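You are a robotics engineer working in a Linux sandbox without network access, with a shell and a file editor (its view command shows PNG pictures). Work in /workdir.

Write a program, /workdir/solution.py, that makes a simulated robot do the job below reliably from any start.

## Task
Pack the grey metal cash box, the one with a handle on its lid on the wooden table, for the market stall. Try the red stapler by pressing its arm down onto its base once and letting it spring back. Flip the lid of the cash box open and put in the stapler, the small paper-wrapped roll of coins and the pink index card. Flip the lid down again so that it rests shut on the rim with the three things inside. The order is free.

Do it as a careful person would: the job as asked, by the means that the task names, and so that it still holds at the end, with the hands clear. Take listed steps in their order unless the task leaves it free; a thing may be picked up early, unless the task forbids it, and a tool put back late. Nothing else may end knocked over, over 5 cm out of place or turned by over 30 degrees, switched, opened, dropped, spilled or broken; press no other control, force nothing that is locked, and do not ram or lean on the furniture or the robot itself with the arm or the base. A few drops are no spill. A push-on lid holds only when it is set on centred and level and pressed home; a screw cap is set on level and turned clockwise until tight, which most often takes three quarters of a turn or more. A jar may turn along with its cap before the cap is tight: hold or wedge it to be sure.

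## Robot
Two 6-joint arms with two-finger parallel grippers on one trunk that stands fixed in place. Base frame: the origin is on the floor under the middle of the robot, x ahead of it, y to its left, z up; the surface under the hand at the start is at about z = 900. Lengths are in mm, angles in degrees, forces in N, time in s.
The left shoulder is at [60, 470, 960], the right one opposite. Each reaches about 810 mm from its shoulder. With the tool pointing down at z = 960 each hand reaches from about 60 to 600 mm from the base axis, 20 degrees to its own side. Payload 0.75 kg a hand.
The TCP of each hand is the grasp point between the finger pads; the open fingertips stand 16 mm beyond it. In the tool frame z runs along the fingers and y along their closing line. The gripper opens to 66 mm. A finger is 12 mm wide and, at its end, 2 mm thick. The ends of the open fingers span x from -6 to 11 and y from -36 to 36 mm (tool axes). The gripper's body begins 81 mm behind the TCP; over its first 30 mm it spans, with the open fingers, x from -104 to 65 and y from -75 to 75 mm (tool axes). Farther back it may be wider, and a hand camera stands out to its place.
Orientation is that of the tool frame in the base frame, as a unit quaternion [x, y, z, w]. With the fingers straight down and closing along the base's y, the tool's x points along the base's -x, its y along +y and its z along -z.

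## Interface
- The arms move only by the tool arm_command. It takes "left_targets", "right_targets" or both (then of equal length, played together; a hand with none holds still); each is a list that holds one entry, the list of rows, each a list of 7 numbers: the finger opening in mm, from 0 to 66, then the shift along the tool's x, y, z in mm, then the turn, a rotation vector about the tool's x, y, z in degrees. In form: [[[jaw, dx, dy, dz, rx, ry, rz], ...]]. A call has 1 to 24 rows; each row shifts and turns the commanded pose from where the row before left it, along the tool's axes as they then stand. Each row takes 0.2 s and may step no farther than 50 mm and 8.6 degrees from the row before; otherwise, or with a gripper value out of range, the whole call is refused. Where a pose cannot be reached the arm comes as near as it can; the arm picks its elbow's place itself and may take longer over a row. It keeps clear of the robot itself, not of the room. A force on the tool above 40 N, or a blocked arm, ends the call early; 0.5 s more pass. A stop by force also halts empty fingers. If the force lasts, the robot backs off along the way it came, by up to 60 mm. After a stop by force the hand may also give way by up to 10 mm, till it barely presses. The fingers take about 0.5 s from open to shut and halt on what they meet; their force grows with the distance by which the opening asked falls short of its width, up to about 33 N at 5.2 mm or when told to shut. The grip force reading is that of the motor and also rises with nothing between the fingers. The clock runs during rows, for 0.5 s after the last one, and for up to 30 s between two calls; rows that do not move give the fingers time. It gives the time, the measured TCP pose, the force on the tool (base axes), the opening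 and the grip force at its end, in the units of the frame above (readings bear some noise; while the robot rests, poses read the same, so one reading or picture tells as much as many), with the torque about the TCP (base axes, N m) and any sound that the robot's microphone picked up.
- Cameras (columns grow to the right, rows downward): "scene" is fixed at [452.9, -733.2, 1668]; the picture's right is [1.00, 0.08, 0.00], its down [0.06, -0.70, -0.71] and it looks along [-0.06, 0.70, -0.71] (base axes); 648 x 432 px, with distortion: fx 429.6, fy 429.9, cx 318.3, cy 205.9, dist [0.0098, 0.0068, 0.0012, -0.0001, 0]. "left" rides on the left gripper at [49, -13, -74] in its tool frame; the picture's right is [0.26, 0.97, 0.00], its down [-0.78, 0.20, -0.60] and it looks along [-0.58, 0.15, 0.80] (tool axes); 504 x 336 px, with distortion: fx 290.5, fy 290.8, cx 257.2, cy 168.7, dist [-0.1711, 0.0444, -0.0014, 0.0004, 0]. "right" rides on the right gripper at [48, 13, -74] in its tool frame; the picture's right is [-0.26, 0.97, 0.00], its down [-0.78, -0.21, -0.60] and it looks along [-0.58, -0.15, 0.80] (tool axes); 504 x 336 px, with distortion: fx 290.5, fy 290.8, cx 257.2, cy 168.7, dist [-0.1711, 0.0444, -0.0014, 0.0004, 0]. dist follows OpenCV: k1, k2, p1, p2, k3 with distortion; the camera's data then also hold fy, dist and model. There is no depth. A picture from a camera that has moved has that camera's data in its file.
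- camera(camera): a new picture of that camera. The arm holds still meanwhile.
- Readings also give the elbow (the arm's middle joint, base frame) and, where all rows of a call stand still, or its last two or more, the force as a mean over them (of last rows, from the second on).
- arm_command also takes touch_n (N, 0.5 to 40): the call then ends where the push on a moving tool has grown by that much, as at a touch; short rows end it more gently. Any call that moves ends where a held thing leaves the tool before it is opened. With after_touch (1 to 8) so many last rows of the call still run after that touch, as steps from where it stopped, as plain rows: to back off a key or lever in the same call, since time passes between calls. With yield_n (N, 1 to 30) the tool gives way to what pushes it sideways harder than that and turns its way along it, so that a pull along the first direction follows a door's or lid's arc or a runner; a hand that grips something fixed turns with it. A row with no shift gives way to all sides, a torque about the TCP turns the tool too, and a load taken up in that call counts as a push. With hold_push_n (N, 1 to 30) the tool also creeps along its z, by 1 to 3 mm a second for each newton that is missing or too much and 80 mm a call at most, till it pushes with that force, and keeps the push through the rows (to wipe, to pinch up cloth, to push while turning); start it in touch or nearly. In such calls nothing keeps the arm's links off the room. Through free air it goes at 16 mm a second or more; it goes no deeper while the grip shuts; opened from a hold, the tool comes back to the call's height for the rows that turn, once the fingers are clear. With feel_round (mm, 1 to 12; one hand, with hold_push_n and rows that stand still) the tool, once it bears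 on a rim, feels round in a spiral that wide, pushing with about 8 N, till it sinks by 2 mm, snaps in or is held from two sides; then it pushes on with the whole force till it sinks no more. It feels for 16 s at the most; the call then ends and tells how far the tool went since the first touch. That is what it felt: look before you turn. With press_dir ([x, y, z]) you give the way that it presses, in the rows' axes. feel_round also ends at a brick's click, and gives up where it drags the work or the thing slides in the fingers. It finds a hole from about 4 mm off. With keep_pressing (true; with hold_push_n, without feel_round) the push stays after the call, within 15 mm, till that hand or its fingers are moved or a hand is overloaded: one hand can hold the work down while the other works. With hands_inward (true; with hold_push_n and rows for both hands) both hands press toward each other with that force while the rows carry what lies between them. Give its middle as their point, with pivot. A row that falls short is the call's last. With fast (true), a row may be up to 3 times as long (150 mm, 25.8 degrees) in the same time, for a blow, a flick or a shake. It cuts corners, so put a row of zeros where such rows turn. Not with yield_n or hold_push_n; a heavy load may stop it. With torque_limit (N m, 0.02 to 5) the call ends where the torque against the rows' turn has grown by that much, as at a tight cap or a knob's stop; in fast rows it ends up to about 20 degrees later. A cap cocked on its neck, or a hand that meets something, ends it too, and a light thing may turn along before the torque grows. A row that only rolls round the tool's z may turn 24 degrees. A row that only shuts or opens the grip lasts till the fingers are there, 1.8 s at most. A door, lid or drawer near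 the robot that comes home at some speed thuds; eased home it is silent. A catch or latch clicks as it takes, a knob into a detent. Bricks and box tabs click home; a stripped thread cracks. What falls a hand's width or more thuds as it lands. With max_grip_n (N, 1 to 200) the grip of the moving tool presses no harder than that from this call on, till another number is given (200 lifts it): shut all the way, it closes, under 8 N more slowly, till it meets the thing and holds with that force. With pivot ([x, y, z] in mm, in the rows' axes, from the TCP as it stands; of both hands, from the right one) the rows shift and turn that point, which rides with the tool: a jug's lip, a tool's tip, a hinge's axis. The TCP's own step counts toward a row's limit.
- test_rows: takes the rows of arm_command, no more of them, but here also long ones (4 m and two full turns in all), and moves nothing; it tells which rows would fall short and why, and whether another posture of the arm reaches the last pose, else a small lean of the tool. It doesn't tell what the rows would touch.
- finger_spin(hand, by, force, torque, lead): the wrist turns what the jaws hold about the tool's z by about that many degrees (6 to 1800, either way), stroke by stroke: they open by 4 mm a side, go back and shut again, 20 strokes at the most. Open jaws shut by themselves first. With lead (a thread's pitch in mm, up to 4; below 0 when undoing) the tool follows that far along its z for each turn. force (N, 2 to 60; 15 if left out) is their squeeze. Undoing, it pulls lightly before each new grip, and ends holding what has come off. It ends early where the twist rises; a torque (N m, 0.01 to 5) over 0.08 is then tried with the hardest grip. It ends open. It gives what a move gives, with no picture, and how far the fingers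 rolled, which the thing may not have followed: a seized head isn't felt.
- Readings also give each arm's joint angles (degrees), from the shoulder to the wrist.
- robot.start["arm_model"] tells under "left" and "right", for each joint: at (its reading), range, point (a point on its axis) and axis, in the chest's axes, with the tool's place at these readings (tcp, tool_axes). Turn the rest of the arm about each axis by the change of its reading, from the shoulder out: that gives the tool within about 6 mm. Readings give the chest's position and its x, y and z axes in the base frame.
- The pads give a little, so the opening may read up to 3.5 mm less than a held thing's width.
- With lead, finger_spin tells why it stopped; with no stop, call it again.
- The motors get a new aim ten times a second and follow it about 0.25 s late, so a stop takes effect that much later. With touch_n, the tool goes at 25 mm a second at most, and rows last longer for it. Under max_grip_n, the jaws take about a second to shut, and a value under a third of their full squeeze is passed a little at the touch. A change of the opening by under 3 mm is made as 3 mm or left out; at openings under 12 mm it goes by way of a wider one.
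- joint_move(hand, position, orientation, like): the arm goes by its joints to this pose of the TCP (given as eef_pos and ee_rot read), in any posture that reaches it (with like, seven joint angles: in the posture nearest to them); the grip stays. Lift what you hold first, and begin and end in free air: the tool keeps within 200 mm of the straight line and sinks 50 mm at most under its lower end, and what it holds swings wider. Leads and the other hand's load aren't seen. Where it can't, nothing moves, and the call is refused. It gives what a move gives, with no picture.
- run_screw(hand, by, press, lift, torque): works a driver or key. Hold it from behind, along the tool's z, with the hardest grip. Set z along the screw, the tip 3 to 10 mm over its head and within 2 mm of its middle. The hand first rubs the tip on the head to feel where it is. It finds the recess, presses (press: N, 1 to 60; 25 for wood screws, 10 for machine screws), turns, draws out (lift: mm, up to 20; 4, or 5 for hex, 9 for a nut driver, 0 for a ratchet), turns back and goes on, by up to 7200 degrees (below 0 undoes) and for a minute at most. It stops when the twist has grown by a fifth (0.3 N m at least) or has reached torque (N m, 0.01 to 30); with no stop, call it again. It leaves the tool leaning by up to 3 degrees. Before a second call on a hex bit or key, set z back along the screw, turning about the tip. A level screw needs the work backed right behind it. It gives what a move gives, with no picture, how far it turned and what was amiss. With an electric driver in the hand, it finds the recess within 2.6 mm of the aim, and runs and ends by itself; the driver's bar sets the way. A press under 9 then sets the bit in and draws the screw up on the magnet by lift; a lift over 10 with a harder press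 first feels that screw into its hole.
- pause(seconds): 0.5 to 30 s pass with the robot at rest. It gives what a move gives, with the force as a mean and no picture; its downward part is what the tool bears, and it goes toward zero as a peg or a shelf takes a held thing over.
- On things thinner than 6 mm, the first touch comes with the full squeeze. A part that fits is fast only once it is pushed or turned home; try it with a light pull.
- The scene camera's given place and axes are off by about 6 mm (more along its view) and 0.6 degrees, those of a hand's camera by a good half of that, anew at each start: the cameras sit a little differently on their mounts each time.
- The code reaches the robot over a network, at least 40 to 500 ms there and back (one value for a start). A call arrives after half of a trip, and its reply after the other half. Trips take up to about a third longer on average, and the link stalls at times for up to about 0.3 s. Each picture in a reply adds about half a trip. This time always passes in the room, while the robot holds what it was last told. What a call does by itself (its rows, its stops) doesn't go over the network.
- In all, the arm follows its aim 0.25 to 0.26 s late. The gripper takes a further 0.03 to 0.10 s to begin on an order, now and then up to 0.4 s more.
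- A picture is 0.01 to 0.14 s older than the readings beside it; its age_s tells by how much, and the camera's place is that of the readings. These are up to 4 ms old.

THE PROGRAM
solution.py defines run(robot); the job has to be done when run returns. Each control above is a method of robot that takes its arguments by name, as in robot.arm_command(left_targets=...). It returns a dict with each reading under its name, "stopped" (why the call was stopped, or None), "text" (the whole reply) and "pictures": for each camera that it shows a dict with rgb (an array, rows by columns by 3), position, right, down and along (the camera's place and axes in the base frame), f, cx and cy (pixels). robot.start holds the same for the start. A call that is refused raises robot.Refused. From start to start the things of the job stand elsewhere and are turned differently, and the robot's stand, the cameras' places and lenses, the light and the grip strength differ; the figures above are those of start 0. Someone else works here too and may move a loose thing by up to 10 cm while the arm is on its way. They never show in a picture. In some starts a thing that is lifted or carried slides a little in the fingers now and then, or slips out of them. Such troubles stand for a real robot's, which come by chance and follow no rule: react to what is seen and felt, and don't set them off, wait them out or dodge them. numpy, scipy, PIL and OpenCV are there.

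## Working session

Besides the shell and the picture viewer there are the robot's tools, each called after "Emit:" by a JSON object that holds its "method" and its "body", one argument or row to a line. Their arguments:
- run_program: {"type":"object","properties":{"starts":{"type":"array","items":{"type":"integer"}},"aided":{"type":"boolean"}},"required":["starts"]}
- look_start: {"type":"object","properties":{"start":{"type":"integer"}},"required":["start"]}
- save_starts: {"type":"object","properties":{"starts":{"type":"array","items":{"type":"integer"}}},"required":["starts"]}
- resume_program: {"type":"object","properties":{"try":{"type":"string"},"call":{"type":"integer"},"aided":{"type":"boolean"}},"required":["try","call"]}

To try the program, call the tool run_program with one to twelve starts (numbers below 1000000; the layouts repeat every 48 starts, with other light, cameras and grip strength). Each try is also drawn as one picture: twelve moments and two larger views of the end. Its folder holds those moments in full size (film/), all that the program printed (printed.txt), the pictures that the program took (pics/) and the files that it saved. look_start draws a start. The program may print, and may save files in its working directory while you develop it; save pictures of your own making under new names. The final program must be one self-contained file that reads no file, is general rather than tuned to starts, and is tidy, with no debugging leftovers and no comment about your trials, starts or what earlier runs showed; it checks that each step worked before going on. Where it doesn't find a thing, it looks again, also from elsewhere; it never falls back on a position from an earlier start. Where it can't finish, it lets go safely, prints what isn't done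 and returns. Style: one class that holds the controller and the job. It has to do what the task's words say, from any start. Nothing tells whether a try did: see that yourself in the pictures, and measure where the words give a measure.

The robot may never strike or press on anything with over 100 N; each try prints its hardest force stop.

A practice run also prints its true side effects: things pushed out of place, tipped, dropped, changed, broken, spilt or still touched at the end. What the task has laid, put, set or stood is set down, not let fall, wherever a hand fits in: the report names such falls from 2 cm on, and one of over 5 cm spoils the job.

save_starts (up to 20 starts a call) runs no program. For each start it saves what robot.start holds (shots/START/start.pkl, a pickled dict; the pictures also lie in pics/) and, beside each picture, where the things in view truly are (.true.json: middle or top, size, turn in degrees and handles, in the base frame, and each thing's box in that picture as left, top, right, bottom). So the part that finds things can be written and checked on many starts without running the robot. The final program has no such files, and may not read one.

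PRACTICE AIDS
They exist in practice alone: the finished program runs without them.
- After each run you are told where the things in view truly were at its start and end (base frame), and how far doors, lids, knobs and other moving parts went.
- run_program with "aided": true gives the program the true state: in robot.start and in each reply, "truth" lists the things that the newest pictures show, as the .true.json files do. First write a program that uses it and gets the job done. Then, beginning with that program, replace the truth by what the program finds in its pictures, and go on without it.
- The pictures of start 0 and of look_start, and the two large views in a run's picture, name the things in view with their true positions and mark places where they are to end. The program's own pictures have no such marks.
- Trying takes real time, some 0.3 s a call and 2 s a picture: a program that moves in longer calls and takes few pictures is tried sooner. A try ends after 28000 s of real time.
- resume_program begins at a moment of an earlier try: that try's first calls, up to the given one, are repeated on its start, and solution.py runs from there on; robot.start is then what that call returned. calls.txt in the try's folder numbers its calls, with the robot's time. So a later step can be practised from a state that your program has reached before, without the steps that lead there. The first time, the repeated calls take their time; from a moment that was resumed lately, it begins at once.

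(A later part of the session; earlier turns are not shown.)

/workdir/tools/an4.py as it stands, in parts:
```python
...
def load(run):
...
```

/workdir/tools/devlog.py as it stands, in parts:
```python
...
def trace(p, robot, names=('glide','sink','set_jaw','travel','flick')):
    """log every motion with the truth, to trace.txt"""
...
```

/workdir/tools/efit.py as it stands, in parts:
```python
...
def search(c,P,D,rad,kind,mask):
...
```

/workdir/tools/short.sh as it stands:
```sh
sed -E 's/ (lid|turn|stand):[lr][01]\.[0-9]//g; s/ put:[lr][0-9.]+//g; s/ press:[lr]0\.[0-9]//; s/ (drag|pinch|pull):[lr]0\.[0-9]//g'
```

Emit:
{"method": "run_program", "body": {
  "starts": [149,150,154,155,125,135,140,600],
  "aided": true
}}

```text
start 149: the program ran to its end; ended at 545 s after 329 calls; force stops 0; side effects: none; picture: runs/045_start149/film.png
truly, at the start (base frame, mm): stapler arm middle [485.0, 56.0, 941.0], turned to -0.0 degrees (shut 0.0, open 9.0); cash box lid middle [634.0, -202.0, 976.0], turned to -0.0 degrees (shut 0.0, open 105.0); stapler middle [485.0, 57.0, 916.0], turned -95.0 degrees; cash box middle [636.0, -202.0, 926.0], turned -87.0 degrees; coin roll middle [410.0, -199.0, 912.0], turned -99.0 degrees; index card middle [422.0, 261.0, 901.0], turned 91.0 degrees; rubber stamp middle [450.0, -382.0, 939.0], turned 90.0 degrees; postal scale middle [520.0, -710.0, 909.0], turned -90.0 degrees; microwave door middle [106.0, -808.0, 1001.0], turned to 0.0 degrees (shut 0.0, open 100.0)
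truly, at the end (base frame, mm): cash box lid middle [632.0, -200.0, 976.0], turned to -0.0 degrees (shut 0.0, open 105.0); cash box middle [635.0, -200.0, 926.0], turned -86.0 degrees; index card middle [675.0, -245.0, 906.0], turned 94.0 degrees; rubber stamp middle [450.0, -382.0, 939.0], turned 90.0 degrees; postal scale tare button middle [434.0, -765.0, 919.0], slid to -0.0 (shut 0.0, open 2.0); postal scale middle [520.0, -710.0, 909.0], turned -90.0 degrees; microwave door middle [106.0, -808.0, 1001.0], turned to 0.0 degrees (shut 0.0, open 100.0)
truly, parts that move: stapler arm turns from 0 (shut) to 9 (open) degrees: -0 at the start, -0 to 9 on the way, -0 at the end; cash box lid turns from 0 (shut) to 105 (open) degrees: -0 at the start, -0 to 105 on the way, -0 at the end; microwave door turns from 0 (shut) to 100 (open) degrees: 0 at the start, 0 to 0 on the way, 0 at the end; binding punch punch lever turns from 0 (shut) to 70 (open) degrees: -0 at the start, -0 to -0 on the way, -0 at the end; safe one key slides from 0 (shut) to 2 (open) mm: -0 at the start, -0 to -0 on the way, -0 at the end; safe two key slides from 0 (shut) to 2 (open) mm: -0 at the start, -0 to -0 on the way, -0 at the end; safe three key slides from 0 (shut) to 2 (open) mm: -0 at the start, -0 to -0 on the way, -0 at the end; badge press ram slides from 0 (shut) to 75 (open) mm: -0 at the start, -0 to -0 on the way, -0 at the end
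Could not yet open the lid: the lid did not come up.
calls 330 t 544 cpu 55

start 150: the program ran to its end; ended at 464 s after 296 calls; force stops 0; side effects: none; picture: runs/045_start150/film.png
truly, at the start (base frame, mm): stapler arm middle [397.0, 118.0, 941.0], turned to -0.0 degrees (shut 0.0, open 9.0); cash box lid middle [561.0, -71.0, 976.0], turned to -0.0 degrees (shut 0.0, open 105.0); stapler middle [398.0, 117.0, 916.0], turned 156.0 degrees; cash box middle [561.0, -69.0, 926.0], turned -4.0 degrees; coin roll middle [387.0, -292.0, 912.0], turned -80.0 degrees; index card middle [402.0, 276.0, 901.0], turned -113.0 degrees; rubber stamp middle [400.0, -380.0, 939.0], turned 90.0 degrees; postal scale tare button middle [384.0, -665.0, 919.0], slid to -0.0 (shut 0.0, open 2.0); postal scale middle [470.0, -610.0, 909.0], turned -90.0 degrees; microwave door middle [56.0, -708.0, 1001.0], turned to 0.0 degrees (shut 0.0, open 100.0)
truly, at the end (base frame, mm): cash box lid middle [565.0, -47.0, 976.0], turned to -0.0 degrees (shut 0.0, open 105.0); cash box middle [565.0, -45.0, 926.0], turned -6.0 degrees; coin roll middle [593.0, -48.0, 919.0], turned 59.0 degrees; index card middle [568.0, -49.0, 905.0], turned -168.0 degrees; rubber stamp middle [400.0, -380.0, 939.0], turned 90.0 degrees; postal scale tare button middle [384.0, -665.0, 919.0], slid to -0.0 (shut 0.0, open 2.0); postal scale middle [470.0, -610.0, 909.0], turned -90.0 degrees; microwave door middle [56.0, -708.0, 1001.0], turned to 0.0 degrees (shut 0.0, open 100.0)
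truly, parts that move: stapler arm turns from 0 (shut) to 9 (open) degrees: -0 at the start, -0 to 9 on the way, -0 at the end; cash box lid turns from 0 (shut) to 105 (open) degrees: -0 at the start, -0 to 105 on the way, -0 at the end; postal scale tare button slides from 0 (shut) to 2 (open) mm: -0 at the start, -0 to -0 on the way, -0 at the end; microwave door turns from 0 (shut) to 100 (open) degrees: 0 at the start, 0 to 0 on the way, 0 at the end; badge press ram slides from 0 (shut) to 75 (open) mm: -0 at the start, -0 to -0 on the way, -0 at the end; binding punch punch lever turns from 0 (shut) to 70 (open) degrees: -0 at the start, -0 to -0 on the way, -0 at the end; badge press hand lever turns from 0 (shut) to 85 (open) degrees: -0 at the start, -0 to -0 on the way, -0 at the end; safe one key slides from 0 (shut) to 2 (open) mm: -0 at the start, -0 to -0 on the way, -0 at the end
Could not yet open the lid: the lid did not come up.
Could not yet put the stapler in: the stapler has swung round in the fingers.
calls 297 t 464 cpu 53

start 154: the program ran to its end; ended at 418 s after 257 calls; force stops 0; side effects: none; picture: runs/045_start154/film.png
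truly, at the start (base frame, mm): stapler arm middle [341.0, -30.0, 941.0], turned to -0.0 degrees (shut 0.0, open 9.0); cash box lid middle [569.0, -140.0, 976.0], turned to -0.0 degrees (shut 0.0, open 105.0); stapler middle [340.0, -29.0, 916.0], turned -45.0 degrees; cash box middle [569.0, -138.0, 926.0], turned 5.0 degrees; coin roll middle [399.0, -308.0, 912.0], turned 81.0 degrees; index card middle [375.0, 219.0, 901.0], turned 46.0 degrees; rubber stamp middle [350.0, -380.0, 939.0], turned 90.0 degrees; postal scale middle [420.0, -610.0, 909.0], turned -90.0 degrees; postal scale tare button middle [334.0, -665.0, 919.0], slid to -0.0 (shut 0.0, open 2.0); microwave door middle [6.0, -708.0, 1001.0], turned to 0.0 degrees (shut 0.0, open 100.0); badge press ram middle [705.0, -310.0, 1046.0], slid to -0.0 (shut 0.0, open 75.0)
truly, at the end (base frame, mm): stapler arm middle [536.0, -139.0, 947.0], turned to -0.0 degrees (shut 0.0, open 9.0); cash box lid middle [568.0, -125.0, 976.0], turned to -0.0 degrees (shut 0.0, open 105.0); stapler middle [537.0, -139.0, 922.0], turned -150.0 degrees; cash box middle [568.0, -122.0, 926.0], turned 4.0 degrees; index card middle [580.0, -125.0, 905.0], turned 14.0 degrees; rubber stamp middle [350.0, -380.0, 939.0], turned 90.0 degrees; postal scale middle [420.0, -610.0, 909.0], turned -90.0 degrees; postal scale tare button middle [334.0, -665.0, 919.0], slid to -0.0 (shut 0.0, open 2.0); microwave door middle [6.0, -708.0, 1001.0], turned to 0.0 degrees (shut 0.0, open 100.0); badge press ram middle [705.0, -310.0, 1046.0], slid to -0.0 (shut 0.0, open 75.0)
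truly, parts that move: stapler arm turns from 0 (shut) to 9 (open) degrees: -0 at the start, -0 to 9 on the way, -0 at the end; cash box lid turns from 0 (shut) to 105 (open) degrees: -0 at the start, -0 to 105 on the way, -0 at the end; postal scale tare button slides from 0 (shut) to 2 (open) mm: -0 at the start, -0 to -0 on the way, -0 at the end; microwave door turns from 0 (shut) to 100 (open) degrees: 0 at the start, 0 to 0 on the way, 0 at the end; badge press ram slides from 0 (shut) to 75 (open) mm: -0 at the start, -0 to -0 on the way, -0 at the end; binding punch punch lever turns from 0 (shut) to 70 (open) degrees: -0 at the start, -0 to -0 on the way, -0 at the end; badge press hand lever turns from 0 (shut) to 85 (open) degrees: -0 at the start, -0 to -0 on the way, -0 at the end; safe one key slides from 0 (shut) to 2 (open) mm: -0 at the start, -0 to -0 on the way, -0 at the end
Could not yet try the stapler: the stapler does not show where it was.
calls 258 t 418 cpu 45

start 155: the program ran to its end; ended at 393 s after 235 calls; force stops 0; side effects: none; picture: runs/045_start155/film.png
truly, at the start (base frame, mm): stapler arm middle [395.0, -25.0, 941.0], turned to -0.0 degrees (shut 0.0, open 9.0); cash box lid middle [545.0, -167.0, 976.0], turned to -0.0 degrees (shut 0.0, open 105.0); stapler middle [395.0, -26.0, 916.0], turned 96.0 degrees; cash box middle [547.0, -167.0, 926.0], turned -86.0 degrees; coin roll middle [354.0, -207.0, 912.0], turned -99.0 degrees; index card middle [409.0, 217.0, 901.0], turned 117.0 degrees; rubber stamp middle [400.0, -430.0, 939.0], turned 90.0 degrees; postal scale tare button middle [384.0, -715.0, 919.0], slid to -0.0 (shut 0.0, open 2.0); postal scale middle [470.0, -660.0,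 909.0], turned -90.0 degrees; microwave door middle [56.0, -758.0, 1001.0], turned to 0.0 degrees (shut 0.0, open 100.0)
truly, at the end (base frame, mm): stapler arm middle [563.0, -201.0, 947.0], turned to -0.0 degrees (shut 0.0, open 9.0); cash box lid middle [565.0, -162.0, 976.0], turned to -0.0 degrees (shut 0.0, open 105.0); stapler middle [563.0, -202.0, 922.0], turned 51.0 degrees; cash box middle [567.0, -162.0, 926.0], turned -90.0 degrees; coin roll middle [564.0, -116.0, 918.0], turned -169.0 degrees; index card middle [603.0, -184.0, 906.0], turned 88.0 degrees; rubber stamp middle [400.0, -430.0, 939.0], turned 90.0 degrees; postal scale tare button middle [384.0, -715.0, 919.0], slid to -0.0 (shut 0.0, open 2.0); postal scale middle [470.0, -660.0, 909.0], turned -90.0 degrees; microwave door middle [56.0, -758.0, 1001.0], turned to 0.0 degrees (shut 0.0, open 100.0)
truly, parts that move: stapler arm turns from 0 (shut) to 9 (open) degrees: -0 at the start, -0 to 9 on the way, -0 at the end; cash box lid turns from 0 (shut) to 105 (open) degrees: -0 at the start, -0 to 105 on the way, -0 at the end; postal scale tare button slides from 0 (shut) to 2 (open) mm: -0 at the start, -0 to -0 on the way, -0 at the end; microwave door turns from 0 (shut) to 100 (open) degrees: 0 at the start, 0 to 0 on the way, 0 at the end; badge press ram slides from 0 (shut) to 75 (open) mm: -0 at the start, -0 to -0 on the way, -0 at the end; badge press hand lever turns from 0 (shut) to 85 (open) degrees: -0 at the start, -0 to -0 on the way, -0 at the end; binding punch punch lever turns from 0 (shut) to 70 (open) degrees: -0 at the start, -0 to -0 on the way, -0 at the end; safe one key slides from 0 (shut) to 2 (open) mm: -0 at the start, -0 to -0 on the way, -0 at the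 end
Could not yet open the lid: the lid did not come up.
calls 236 t 393 cpu 41

start 125: the program ran to its end; ended at 434 s after 245 calls; force stops 0; side effects: none; picture: runs/045_start125/film.png
truly, at the start (base frame, mm): stapler arm middle [390.0, 169.0, 941.0], turned to -0.0 degrees (shut 0.0, open 9.0); cash box lid middle [532.0, -126.0, 976.0], turned to -0.0 degrees (shut 0.0, open 105.0); stapler middle [391.0, 168.0, 916.0], turned 143.0 degrees; cash box middle [534.0, -126.0, 926.0], turned -90.0 degrees; coin roll middle [354.0, -83.0, 912.0], turned 95.0 degrees; index card middle [421.0, 334.0, 901.0], turned -126.0 degrees; postal scale tare button middle [384.0, -665.0, 919.0], slid to -0.0 (shut 0.0, open 2.0); rubber stamp middle [400.0, -271.0, 939.0], turned 90.0 degrees; postal scale middle [470.0, -610.0, 909.0], turned -90.0 degrees; microwave door middle [56.0, -708.0, 1001.0], turned to 0.0 degrees (shut 0.0, open 100.0)
truly, at the end (base frame, mm): stapler arm middle [545.0, -160.0, 947.0], turned to -0.0 degrees (shut 0.0, open 9.0); cash box lid middle [549.0, -125.0, 976.0], turned to -0.0 degrees (shut 0.0, open 105.0); stapler middle [544.0, -161.0, 922.0], turned 58.0 degrees; cash box middle [551.0, -125.0, 926.0], turned -88.0 degrees; index card middle [563.0, -167.0, 905.0], turned -178.0 degrees; postal scale tare button middle [384.0, -665.0, 919.0], slid to -0.0 (shut 0.0, open 2.0); rubber stamp middle [400.0, -271.0, 939.0], turned 90.0 degrees; postal scale middle [470.0, -610.0, 909.0], turned -90.0 degrees; microwave door middle [56.0, -708.0, 1001.0], turned to 0.0 degrees (shut 0.0, open 100.0)
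truly, parts that move: stapler arm turns from 0 (shut) to 9 (open) degrees: -0 at the start, -0 to 9 on the way, -0 at the end; cash box lid turns from 0 (shut) to 105 (open) degrees: -0 at the start, -0 to 105 on the way, -0 at the end; postal scale tare button slides from 0 (shut) to 2 (open) mm: -0 at the start, -0 to -0 on the way, -0 at the end; microwave door turns from 0 (shut) to 100 (open) degrees: 0 at the start, 0 to 0 on the way, 0 at the end; badge press ram slides from 0 (shut) to 75 (open) mm: -0 at the start, -0 to -0 on the way, -0 at the end; safe three key slides from 0 (shut) to 2 (open) mm: -0 at the start, -0 to -0 on the way, -0 at the end; badge press hand lever turns from 0 (shut) to 85 (open) degrees: -0 at the start, -0 to -0 on the way, -0 at the end; safe two key slides from 0 (shut) to 2 (open) mm: -0 at the start, -0 to -0 on the way, -0 at the end
calls 246 t 433 cpu 41

start 135: the program ran to its end; ended at 491 s after 296 calls; force stops 0; side effects: none; picture: runs/045_start135/film.png
truly, at the start (base frame, mm): stapler arm middle [486.0, 223.0, 941.0], turned to -0.0 degrees (shut 0.0, open 9.0); cash box lid middle [519.0, 56.0, 976.0], turned to -0.0 degrees (shut 0.0, open 105.0); stapler middle [485.0, 223.0, 916.0], turned 1.0 degrees; cash box middle [519.0, 54.0, 926.0], turned -171.0 degrees; coin roll middle [494.0, -145.0, 912.0], turned -127.0 degrees; index card middle [445.0, 318.0, 901.0], turned -27.0 degrees; postal scale tare button middle [434.0, -615.0, 919.0], slid to -0.0 (shut 0.0, open 2.0); microwave door middle [106.0, -658.0, 1001.0], turned to 0.0 degrees (shut 0.0, open 100.0); postal scale middle [520.0, -560.0, 909.0], turned -90.0 degrees; rubber stamp middle [450.0, -235.0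, 939.0], turned 90.0 degrees
truly, at the end (base frame, mm): cash box lid middle [522.0, 40.0, 976.0], turned to -0.0 degrees (shut 0.0, open 105.0); cash box middle [523.0, 38.0, 926.0], turned -169.0 degrees; microwave door middle [106.0, -658.0, 1001.0], turned to 0.0 degrees (shut 0.0, open 100.0); postal scale tare button middle [434.0, -615.0, 919.0], slid to -0.0 (shut 0.0, open 2.0); postal scale middle [520.0, -560.0, 909.0], turned -90.0 degrees; rubber stamp middle [450.0, -235.0, 939.0], turned 90.0 degrees
truly, parts that move: stapler arm turns from 0 (shut) to 9 (open) degrees: -0 at the start, -0 to 9 on the way, -0 at the end; cash box lid turns from 0 (shut) to 105 (open) degrees: -0 at the start, -0 to 105 on the way, -0 at the end; postal scale tare button slides from 0 (shut) to 2 (open) mm: -0 at the start, -0 to -0 on the way, -0 at the end; microwave door turns from 0 (shut) to 100 (open) degrees: 0 at the start, 0 to 0 on the way, 0 at the end; badge press ram slides from 0 (shut) to 75 (open) mm: -0 at the start, -0 to -0 on the way, -0 at the end; binding punch punch lever turns from 0 (shut) to 70 (open) degrees: -0 at the start, -0 to -0 on the way, -0 at the end; safe three key slides from 0 (shut) to 2 (open) mm: -0 at the start, -0 to -0 on the way, -0 at the end; badge press hand lever turns from 0 (shut) to 85 (open) degrees: -0 at the start, -0 to -0 on the way, -0 at the end
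calls 297 t 490 cpu 57

start 140: the program ran to its end; ended at 724 s after 457 calls; force stops 0; side effects: none; picture: runs/045_start140/film.png
truly, at the start (base frame, mm): stapler arm middle [492.0, 131.0, 941.0], turned to -0.0 degrees (shut 0.0, open 9.0); cash box lid middle [640.0, -208.0, 976.0], turned to -0.0 degrees (shut 0.0, open 105.0); stapler middle [491.0, 132.0, 916.0], turned -51.0 degrees; cash box middle [642.0, -208.0, 926.0], turned -95.0 degrees; coin roll middle [484.0, -138.0, 912.0], turned 84.0 degrees; index card middle [508.0, 272.0, 901.0], turned 88.0 degrees; rubber stamp middle [450.0, -382.0, 939.0], turned 90.0 degrees; postal scale middle [520.0, -710.0, 909.0], turned -90.0 degrees; microwave door middle [106.0, -808.0, 1001.0], turned to 0.0 degrees (shut 0.0, open 100.0)
truly, at the end (base frame, mm): cash box lid middle [631.0, -200.0, 976.0], turned to -0.0 degrees (shut 0.0, open 105.0); cash box middle [634.0, -200.0, 926.0], turned -93.0 degrees; index card middle [661.0, -220.0, 906.0], turned 78.0 degrees; rubber stamp middle [450.0, -382.0, 939.0], turned 90.0 degrees; postal scale middle [520.0, -710.0, 909.0], turned -90.0 degrees; microwave door middle [106.0, -808.0, 1001.0], turned to 0.0 degrees (shut 0.0, open 100.0)
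truly, parts that move: stapler arm turns from 0 (shut) to 9 (open) degrees: -0 at the start, -0 to 9 on the way, -0 at the end; cash box lid turns from 0 (shut) to 105 (open) degrees: -0 at the start, -0 to 105 on the way, -0 at the end; microwave door turns from 0 (shut) to 100 (open) degrees: 0 at the start, 0 to 0 on the way, 0 at the end; badge press ram slides from 0 (shut) to 75 (open) mm: -0 at the start, -0 to -0 on the way, -0 at the end; safe one key slides from 0 (shut) to 2 (open) mm: -0 at the start, -0 to -0 on the way, -0 at the end; safe two key slides from 0 (shut) to 2 (open) mm: -0 at the start, -0 to -0 on the way, -0 at the end; safe three key slides from 0 (shut) to 2 (open) mm: -0 at the start, -0 to -0 on the way, -0 at the end; binding punch punch lever turns from 0 (shut) to 70 (open) degrees: -0 at the start, -0 to -0 on the way, -0 at the end
Could not yet put the index card in: the card cannot be taken from where it lies.
Could not yet put the index card in: the card cannot be taken from where it lies.
Could not yet put the coin roll in: the coin roll does not show where it was.
calls 458 t 723 cpu 67

start 600: the program ran to its end; ended at 445 s after 275 calls; force stops 0; side effects: none; picture: runs/045_start600/film.png
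truly, at the start (base frame, mm): stapler arm middle [433.0, 118.0, 941.0], turned to -0.0 degrees (shut 0.0, open 9.0); cash box lid middle [490.0, -80.0, 976.0], turned to -0.0 degrees (shut 0.0, open 105.0); stapler middle [434.0, 117.0, 916.0], turned 138.0 degrees; cash box middle [490.0, -78.0, 926.0], turned -3.0 degrees; coin roll middle [410.0, -239.0, 912.0], turned 27.0 degrees; index card middle [437.0, 279.0, 901.0], turned 164.0 degrees; rubber stamp middle [400.0, -330.0, 939.0], turned 90.0 degrees; postal scale tare button middle [384.0, -615.0, 919.0], slid to -0.0 (shut 0.0, open 2.0); postal scale middle [470.0, -560.0, 909.0], turned -90.0 degrees; microwave door middle [56.0, -658.0, 1001.0], turned to 0.0 degrees (shut 0.0, open 100.0); outgoing parcel middle [500.0, -800.0, 934.0], turned 90.0 degrees
truly, at the end (base frame, mm): stapler arm middle [455.0, -83.0, 947.0], turned to -0.0 degrees (shut 0.0, open 9.0); cash box lid middle [493.0, -71.0, 976.0], turned to -0.0 degrees (shut 0.0, open 105.0); cash box middle [493.0, -69.0, 926.0], turned -1.0 degrees; coin roll middle [433.0, -40.0, 919.0], turned -166.0 degrees; index card middle [477.0, -66.0, 905.0], turned 149.0 degrees; rubber stamp middle [400.0, -330.0, 939.0], turned 90.0 degrees; postal scale tare button middle [384.0, -615.0, 919.0], slid to -0.0 (shut 0.0, open 2.0); postal scale middle [470.0, -560.0, 909.0], turned -90.0 degrees; microwave door middle [56.0, -658.0, 1001.0], turned to 0.0 degrees (shut 0.0, open 100.0); outgoing parcel middle [500.0, -800.0, 934.0], turned 90.0 degrees
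truly, parts that move: stapler arm turns from 0 (shut) to 9 (open) degrees: -0 at the start, -0 to 9 on the way, -0 at the end; cash box lid turns from 0 (shut) to 105 (open) degrees: -0 at the start, -0 to 105 on the way, -0 at the end; postal scale tare button slides from 0 (shut) to 2 (open) mm: -0 at the start, -0 to -0 on the way, -0 at the end; microwave door turns from 0 (shut) to 100 (open) degrees: 0 at the start, 0 to 0 on the way, 0 at the end; badge press ram slides from 0 (shut) to 75 (open) mm: -0 at the start, -0 to -0 on the way, -0 at the end; binding punch punch lever turns from 0 (shut) to 70 (open) degrees: -0 at the start, -0 to -0 on the way, -0 at the end; safe three key slides from 0 (shut) to 2 (open) mm: -0 at the start, -0 to -0 on the way, -0 at the end; safe two key slides from 0 (shut) to 2 (open) mm: -0 at the start, -0 to -0 on the way, -0 at the end
calls 276 t 445 cpu 48
```

```bash
cd /workdir/tools; python3 judge.py 045; tail -3 /tmp/bash_jobs.1000/36dd7f501123/stdout; grep -E 'Not done|TIMEOUT|<<' /tmp/m1.txt | sh short.sh | cut -c1-900
```

```text
125 press [9.0] lid -0.0 box [17  1  2] stamp 0 inde[-42 -10   5   0] coin[-60 -43  19   0] stap[-35   8  22   0] 
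135 press [9.0] lid -0.0 box [  4 -16   2] stamp 0 inde[-42 -20   6   1] coin[-31  15  19   1] stap[41  1 21  4] 
140 press [9.0] lid -0.0 box [-8  8  2] stamp 0 inde[-18 -28   6   3] coin[47  5 18 13] stap[-37  -2  22   1] 
149 press [9.0] lid -0.0 box [-1  2  1] stamp 0 inde[-47 -36   6   2] coin[31  1 16  0] stap[-41  -2  22   2] 
150 press [9.0] lid -0.0 box [ 4 24 -2] stamp 0 inde[-3  3  5  0] coin[-28   0  19   0] stap[46  0 22  0] 
154 press [9.0] lid -0.0 box [-1 16 -1] stamp 0 inde[-11   3   5   0] coin[ 62 -31  17   9] stap[32 14 22  0] 
155 press [9.0] lid -0.0 box [20  5 -4] stamp 0 inde[-22 -36   6   2] coin[46  3 18 13] stap[-40   4  22   2] 
600 press [9.0] lid -0.0 box [3 9 2] stamp 0 inde[16 -2  5  0] coin[ 60 -27  19   0] stap[36 14 22  0] 
            if bad.min()<4: i,j=np.unravel_index(bad.argmin(),bad.shape); notes.append('%s joint%d pose%d %.0f'%(arm.name[0],j,i,J[i,j]))
            for b in blocks:
runs 96, with setbacks 3, failed 2
5:1 112s PERSON(stap,63,24,0) press:l1.1 turn:r3.0 ASIDE(stap) <<there is no other place for the stapler.>> turn:r3.0 ASIDE(stap) <<there is no other place for the stapler.>> turn:r3.0 ASIDE(stap) <<there is no other place for the stapler.>> turn:r3.0 ASIDE(stap) <<there is no other place for the stapler.>> turn:r3.0 ASIDE(stap) <<there is no other place for the stapler.>> turn:r3.0 ASIDE(stap) <<there is no other place for the stapler.>> [attempt>glide] [attempt>recover>back_off>glide] turn:r3.0 ASIDE(stap) <<there is no other place for the stapler.>> [attempt>glide] [attempt>recover>back_off>glide] turn:r3.0 ASIDE(stap) <<there is no other place for the stapler.>> [attempt>glide] [attempt>recover>back_off>glide] turn:r3.0 ASIDE(stap) <<there is no other place for the stapler.>> [attempt>glide] [attempt>recover>back_off>glide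] turn:r3.0 ASIDE(stap) <<there is no other place for the stap
32:2 124s ASIDE(stap) stage:l0.4 PERSON(cash,-67,-1,-8) ASIDE(stap) stage:l3.6 ASIDE(stap) <<there is no other place for the stapler.>> ASIDE(stap) stage:l1.2 pack:r0.7 pack:l1.3 MOVE(79,-5,16)
39:2 148s PERSON(stap,0,-48,-7) press:l0.0 ASIDE(stap) <<there is no other place for the stapler.>> ASIDE(stap) <<there is no other place for the stapler.>> ASIDE(stap) <<there is no other place for the stapler.>> [attempt>glide] [attempt>recover>back_off>glide] ASIDE(stap) <<there is no other place for the stapler.>> [attempt>glide] [attempt>recover>back_off>glide] ASIDE(stap) <<there is no other place for the stapler.>> [attempt>glide] [attempt>recover>back_off>glide] ASIDE(stap) <<there is no other place for the stapler.>> [attempt>glide] [attempt>recover>back_off>glide] ASIDE(stap) <<there is no other place for the stapler.>> [attempt>glide] [attempt>recover>back_off>glide] ASIDE(stap) <<there is no other place for the stapler.>> [attempt>glide] [attempt>recover>back_off>glide] ASIDE(stap) <<there is no other place for the stapler.>> [attempt>glide] [attempt>recover>back_off>glide] A
```

```bash
cd /workdir/tools; cat tr.sh; cat ../exp/full.py; sh tr.sh 045_start140 130 290 150 | grep -vE 'settle|camera' | head -120
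```

```text
#!/bin/sh
# tr.sh run from to : compact trace between call numbers
awk -v a=$2 -v b=$3 '$1>=a && $1<=b' /workdir/runs/$1/trace.txt | grep -v -E "^[0-9]+ (set_jaw|travel) .*w [0-9.]+ +$" | sed -e 's/  */ /g' | cut -c1-${4:-170}
def run(robot):
    def job(robot):
        t=time.process_time(); p=CashBoxPacker(robot); trace(p,robot); p.work()
        print('calls',len(robot.log),'t',int(robot.last['time']),'cpu',int(time.process_time()-t))
    dev(robot,job,4200)
131 see r cash box True cash[ 1. -2.5 -0. ] lid 0.0
134 see r None False cash[ 1. -2.5 -0. ] lid 0.0
135 likeness 0.9068662 true lid -0.0
141 glide r [ 641 -231 998] e [ 1 -2 1] F [9 0 9] el52 w 25.9 cash[642,-208,927,-95,0] 
142 sink r [ 641 -231 998] e [ 1 -2 4] F [10 0 11] el52 w 25.9 
144 glide r [ 598 -227 999] e [ 3 -8 -2] F [27 0 -2] el72 w 7.9 cash[600,-205,927,-97,0] 
147 glide r [ 583 -214 999] e [-4 -1 -1] F [ 7 0 -5] el93 w 7.8 cash[586,-205,927,-116,0] 
148 glide r [ 587 -212 999] e [-4 1 -1] F [-22 -7 2] el91 w 7.8 cash[590,-202,927,-116,0] 
150 glide r [ 567 -244 1018] e [-1 -2 -1] F [17 4 -3] el97 w 25.9 
154 see r cash box True cash[ 1.6 -4. 0.1] lid 0.0
158 see r cash box True cash[ 1.1 -3.5 0.3] lid 0.0
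162 see r None False cash[ 1.3 -3.8 0.1] lid 0.0
163 likeness 0.8809812 true lid -0.0
164 glide r [ 510 -140 958] e [ 1 -1 -1] F [1 4 5] el79 w 65.8 
168 glide r [ 526 -147 959] e [1 1 1] F [-12 -14 1] el77 w 65.8 
169 seam_shows True true lid -0.0
170 flick r [ 536 -146 1024] e [0 0 0] F [ 1 13 2] el71 w 66.0 cash[597,-206,927,-116,0] lid11.7 
171 glide r [ 684 -228 1145] e [ 1 -1 0] F [-19 -11 -4] el59 w 65.8 cash[600,-207,927,-117,0] lid105.0 
172 glide r [ 630 -216 1151] e [0 0 1] F [18 13 2] el72 w 65.8 
172 >> inspect t=277 cpu=33 real=492
175 see r cash box True cash[ 3.1 -3.4 0. ] lid 105.0
175 lid_shows_shut False true lid 105.0
175 >> pack index card t=281 cpu=34 real=500
175 >> drag_card t=281 cpu=36 real=502
180 see l index card True inde[ 4.9 -4.8 -0.3] cash[ 3.2 -3.6 0. ] lid 105.0
183 see l None False cash[ 3.2 -3.5 0. ] lid 105.0
190 glide l [523 268 915] e [2 1 6] F [ 4 -1 17] el73 w 0.0 inde[509,272,901,88,0] 
190 sink l [523 268 915] e [2 1 6] F [ 4 -1 17] el73 w 0.0 
191 glide l [433 145 913] e [4 3 4] F [-11 12 2] el77 w 0.0 inde[468,212,909,91,9] 
192 glide l [434 147 965] e [1 2 2] F [-3 1 -9] el71 w 0.0 inde[468,213,901,91,0] 
195 see l index card True inde[ 3.4 -4. -0.7] cash[ 3.2 -3.5 0. ] lid 105.0
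195 edge 393.0, card inside 78.4 true 78.0
195 >> drag_card t=320 cpu=38 real=562
197 see l index card True inde[ 3.8 -4.1 -0.8] cash[ 3.2 -3.6 0. ] lid 105.0
200 see l None False cash[ 3.2 -3.6 0. ] lid 105.0
205 glide l [481 207 915] e [ 0 -1 3] F [12 -6 16] el76 w 0.0 inde[468,212,901,91,0] 
206 sink l [481 207 915] e [ 0 -1 6] F [11 -7 18] el76 w 0.0 
207 glide l [418 143 915] e [1 1 6] F [ 8 -8 -2] el80 w 0.0 inde[438,179,901,91,0] 
208 glide l [418 144 966] e [0 1 1] F [ -3 1 -10] el74 w 0.0 
211 see l index card True inde[ 4. -3.3 -0.7] cash[ 3.2 -3.6 0. ] lid 105.0
211 edge 395.6, card inside 46.4 true 48.0
211 << SETBACK pack the card cannot be taken from where it lies
211 >> recover t=341 cpu=40 real=598
212 glide l [ 433 165 1047] e [ 1 0 -4] F [ 0 3 -10] el65 w 66.0 
212 >> inspect t=345 cpu=40 real=603
217 see r cash box True cash[ 2.6 -2.8 0. ] lid 105.0
217 lid_shows_shut False true lid 105.0
217 >> pack index card t=356 cpu=41 real=621
217 >> drag_card t=356 cpu=42 real=622
220 see l index card True inde[ 2.8 -4.8 -0.6] cash[ 2.6 -2.8 0. ] lid 105.0
222 see l None False cash[ 2.6 -2.8 0. ] lid 105.0
228 sink l [454 181 915] e [2 3 6] F [ 7 -5 17] el79 w 0.0 
229 glide l [447 120 915] e [3 5 6] F [-15 18 2] el68 w 0.0 inde[434,121,901,92,0] 
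230 glide l [445 124 968] e [-1 3 3] F [ -2 1 -10] el62 w 0.0 inde[433,120,901,92,0] 
233 see l index card True inde[ 2.2 -4.3 -1.1] cash[ 2.6 -2.8 0. ] lid 105.0
233 edge 394.0, card inside 41.1 true 43.0
233 >> drag_card t=383 cpu=43 real=665
235 see l index card True inde[ 2.2 -3. -0.9] cash[ 2.6 -2.8 0. ] lid 105.0
237 see l None False cash[ 2.6 -2.8 0. ] lid 105.0
245 sink l [447 120 915] e [1 0 7] F [ 8 -7 18] el67 w 0.0 
246 glide l [422 115 916] e [ 2 -1 7] F [ 19 -15 4] el74 w 0.0 inde[422,117,901,92,0] 
247 glide l [423 115 972] e [1 0 6] F [ 2 -1 -8] el66 w 0.0 inde[421,117,901,92,0] 
250 see l index card True inde[ 2.3 -3.4 -1. ] cash[ 2.6 -2.8 0.1] lid 105.0
250 edge 393.6, card inside 29.7 true 31.0
250 << SETBACK pack the card cannot be taken from where it lies
250 >> recover t=404 cpu=45 real=699
251 glide l [ 417 99 1052] e [0 2 0] F [ -3 3 -10] el63 w 65.9 
251 >> inspect t=407 cpu=45 real=703
255 see r cash box True cash[ 2.7 -2.7 -0. ] lid 105.0
255 lid_shows_shut False true lid 105.0
255 >> pack index card t=416 cpu=46 real=718
255 >> drag_card t=416 cpu=48 real=719
258 see l index card True inde[ 2.2 -3.1 -1. ] cash[ 2.6 -2.7 -0. ] lid 105.0
261 see l None False cash[ 2.7 -2.7 -0. ] lid 105.0
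270 glide l [432 116 915] e [-2 -1 6] F [ 8 -8 18] el72 w 0.0 inde[421,116,901,92,0] 
270 sink l [432 116 915] e [-2 -1 6] F [ 8 -8 18] el72 w 0.0 
271 glide l [439 113 915] e [-2 -3 6] F [-18 14 3] el71 w 0.0 inde[428,113,901,92,0] 
272 glide l [439 112 968] e [ 0 -1 3] F [ -2 2 -10] el64 w 0.0 inde[429,113,901,92,0] 
275 see l index card True inde[ 1.5 -2.7 -1. ] cash[ 2.6 -2.7 -0. ] lid 105.0
275 edge 393.5, card inside 37.0 true 39.0
275 >> drag_card t=446 cpu=48 real=766
277 see l index card True inde[ 1.6 -2.8 -0.9] cash[ 2.6 -2.6 -0. ] lid 105.0
279 see l None False cash[ 2.6 -2.7 -0. ] lid 105.0
287 glide l [442 112 915] e [ 0 -2 6] F [10 -8 20] el70 w 0.0 inde[429,112,901,92,0] 
287 sink l [442 112 915] e [ 0 -2 6] F [10 -8 20] el70 w 0.0 
288 glide l [422 117 915] e [3 0 6] F [ 18 -14 4] el76 w 0.0 inde[411,116,901,92,0] 
289 glide l [422 117 969] e [0 0 4] F [-2 2 -9] el69 w 0.0 inde[410,116,901,92,0] 
```

```bash
cd /workdir/tools; cat > t_drag.py <<'E'
import sys,glob,re,numpy as np
for f in sorted(sum((glob.glob('/workdir/runs/%s_*/trace.txt'%r) for r in sys.argv[1:]),[])):
    L=[re.sub(' +',' ',l) for l in open(f)]; out=[]; card=None
    for i,l in enumerate(L):
        m=re.search(r' (glide|sink) [lr] .*inde\[(-?\d+),(-?\d+),(\d+)',l)
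        if ' sink ' in l and ' w 0.0' in l or ' sink ' in l and ' w -0.' in l or ' sink ' in l and ' w 0.1' in l:
            if m: card=np.array(m.groups()[1:3],float)
            p=lambda l:np.array(re.search(r'\[ ?(-?\d+) (-?\d+) (\d+)\]',l).groups(),float)[:2]
            n=L[i+1]; m2=re.search(r'inde\[(-?\d+),(-?\d+),(\d+)',n)
            if ' glide ' in n and card is not None:
                d=np.linalg.norm(p(n)-p(l)); c=np.linalg.norm(np.array(m2.groups()[:2],float)-card) if m2 else 0
                out.append('%d/%d'%(c,d))
        if m: card=np.array(m.groups()[1:3],float)
    print(f.split('/')[3],*out,end=' | ')
E
python3 t_drag.py 036 037 038 039 040 041 042 044 045; ls ../runs | cut -c1-3 | uniq -c | tail -14; cat ../runs/045_start140/calls.txt | sed -n 188,194p | cut -c1-250; ls ../runs/045_start140 ../runs/045_start140/pics | head -30
```

```text
036_start11 | 036_start43 | 037_start11 2/2 0/1 2/2 | 037_start43 1/0 2/2 0/0 19/20 | 038_start11 21/23 | 038_start15 22/24 | 038_start43 19/21 | 038_start7 26/28 | 039_start0 22/22 | 039_start12 | 039_start15 72/78 25/28 | 039_start17 19/20 | 039_start22 10/12 23/27 | 039_start25 44/112 58/87 1/1 16/19 | 039_start3 | 039_start36 | 039_start39 14/16 22/25 0/2 | 039_start43 | 039_start44 27/30 0/1 | 039_start9 56/61 20/26 | 040_start49 13/14 | 040_start50 21/23 0/2 | 040_start52 24/26 | 040_start53 157/164 23/26 0/1 | 040_start54 17/20 | 040_start56 23/26 13/13 17/20 0/5 | 040_start58 33/36 0/2 | 040_start60 20/21 | 040_start61 51/51 17/19 | 040_start62 29/31 0/1 | 040_start66 | 040_start84 21/22 | 041_start64 47/57 30/33 | 041_start67 16/21 | 041_start68 16/16 | 041_start69 22/27 | 041_start71 26/27 | 041_start74 55/68 15/17 14/19 | 041_start75 23/26 | 041_start76 24/27 | 041_start77 38/40 21/22 | 041_start78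 27/29 | 041_start79 99/101 19/21 | 041_start80 40/43 | 042_start552 36/40 | 042_start81 23/25 | 042_start82 16/16 8/9 22/23 | 042_start83 54/61 23/24 | 042_start85 21/22 | 042_start86 15/15 | 042_start88 20/22 | 042_start89 145/145 21/23 | 042_start90 24/26 | 042_start93 99/102 23/23 | 042_start94 81/85 23/24 | 042_start95 19/19 | 044_start101 160/170 20/21 | 044_start102 13/16 | 044_start104 19/20 | 044_start105 20/22 | 044_start106 93/95 23/24 17/18 23/25 | 044_start107 | 044_start96 25/26 | 045_start125 20/28 | 045_start135 15/16 20/23 | 045_start140 72/152 44/89 58/61 11/25 7/7 18/20 | 045_start149 133/138 17/19 | 045_start150 18/21 | 045_start154 24/29 | 045_start155 21/22 | 045_start600 57/77 31/37 |       1 032
      1 033
      1 034
      1 035
      2 036
      2 037
      4 038
     12 039
     12 040
     12 041
     12 042
     12 043
      7 044
      8 045
188 308.7 s arm_command
189 309.9 s arm_command
190 311.1 s arm_command
191 316.1 s arm_command
192 317.7 s arm_command
193 319.2 s arm_command
194 320.6 s arm_command
../runs/045_start140:
calls.txt
film
film.png
log.pkl
pics
printed.txt
solution.py
state_127.pkl
state_14.pkl
state_175.pkl
state_217.pkl
state_255.pkl
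state_327.pkl
state_338.pkl
state_36.pkl
state_369.pkl
state_404.pkl
state_430.pkl
trace.txt

../runs/045_start140/pics:
000_left.json
000_left.png
000_right.json
000_right.png
000_scene.json
000_scene.png
003_scene.json
003_scene.png
```

```bash
cd /workdir/tools; python3 - <<'E'
import pickle
L=pickle.load(open('../runs/045_start140/log.pkl','rb'))
print(type(L),len(L)); e=L[191]; print(type(e)); 
print([ (k,type(v)) for k,v in (e.items() if isinstance(e,dict) else enumerate(e))])
E
cat t_grip.py | head -30
```

```text
<class 'list'> 458
<class 'tuple'>
[(0, <class 'str'>), (1, <class 'dict'>), (2, <class 'dict'>)]
"""per take: where the fingertips are in the thing's frame, tilt after the lift and before the release"""
from vis import *
import os,re
rows={n:[] for n in PACKED}; empty=[]
for run in sorted(r for r in os.listdir('/workdir/runs') if r[:3] in sys.argv[1].split(',')):
    log=pickle.load(open(f'/workdir/runs/{run}/log.pkl','rb')); L=open(f'/workdir/runs/{run}/trace.txt').read().split('\n')
    TT=[]; T={}
    for n,k,r in log: T={**T,**{t['name']:t for t in r.get('truth',[])}}; TT.append(T)
    name=None; err_=np.zeros(3); step=''
    for j,l in enumerate(L):
        if '>>' in l: step=l.split()[2]; name=next((n for n in PACKED if n in l),None) if step=='take' else None
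        m=re.search(r'cash\[([^]]*)\]',l) if ' see ' in l else None
        if m: err_=np.array(m.group(1).split(),float)*[1,1,0]
        if ' set_jaw ' not in l: continue
        c=int(l.split()[0]); hand={'l':'left','r':'right'}[l.split()[2]]
        if log[c][1].get(hand+'_targets',[[[9]]])[0][0][0]!=0: continue
        w=log[c][2][hand+'_grip_width']
        if step=='drag_card': empty.append(w)
        if not name or not GRIPS[name].widths[0]<=w<=GRIPS[name].widths[1]: continue
        t=TT[c][NAMES[name]]; pos=np.array(re.search(r'\[([^]]*)\]',l).group(1).split(),float)-err_; R=Rotation.from_quat(log[c][2][hand+'_ee_rot']).as_matrix()
        P=lying(*tp(TT[c],name)); q=apply(inverse(P),(pos+16*R[:,2]+2.8*R[:,0])[None])[0]; d=P[:3,:3].T@R[:,2]
        ws=[]; tl=[]; k=c+1
        while k<len(log) and (log[k][0]!='arm_command' or log[k][1].get(hand+'_targets',[[[0]]])[0][0][0]==0):
            if log[k][0]=='arm_command': ws.append(log[k][2][hand+'_grip_width']); tl.append(TT[k][NAMES[name]].get('tilt',0))
            k+=1
        h=43 if name==STAPLER else 12
        rows[name].append((run[:3]+'_'+run[9:],c,q[0]+(h-q[2])*d[0]/d[2] if name!=CARD else min(63.5-abs(q[0]),38-abs(q[1])),q[2],bearing(d[0],-d[2]),w,min(ws),tl[0],max(tl),log[c][2][hand+'_grasp_force']))
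print('empty',np.percentile(empty,[0,50,90,100]))
for n in PACKED:
    print(n,len(rows[n]),'x z pitch w minw tilt0 maxtilt force'); A=np.array([r[2:] for r in rows[n]]); print(np.percentile(A,[0,10,50,90,100],axis=0))
```

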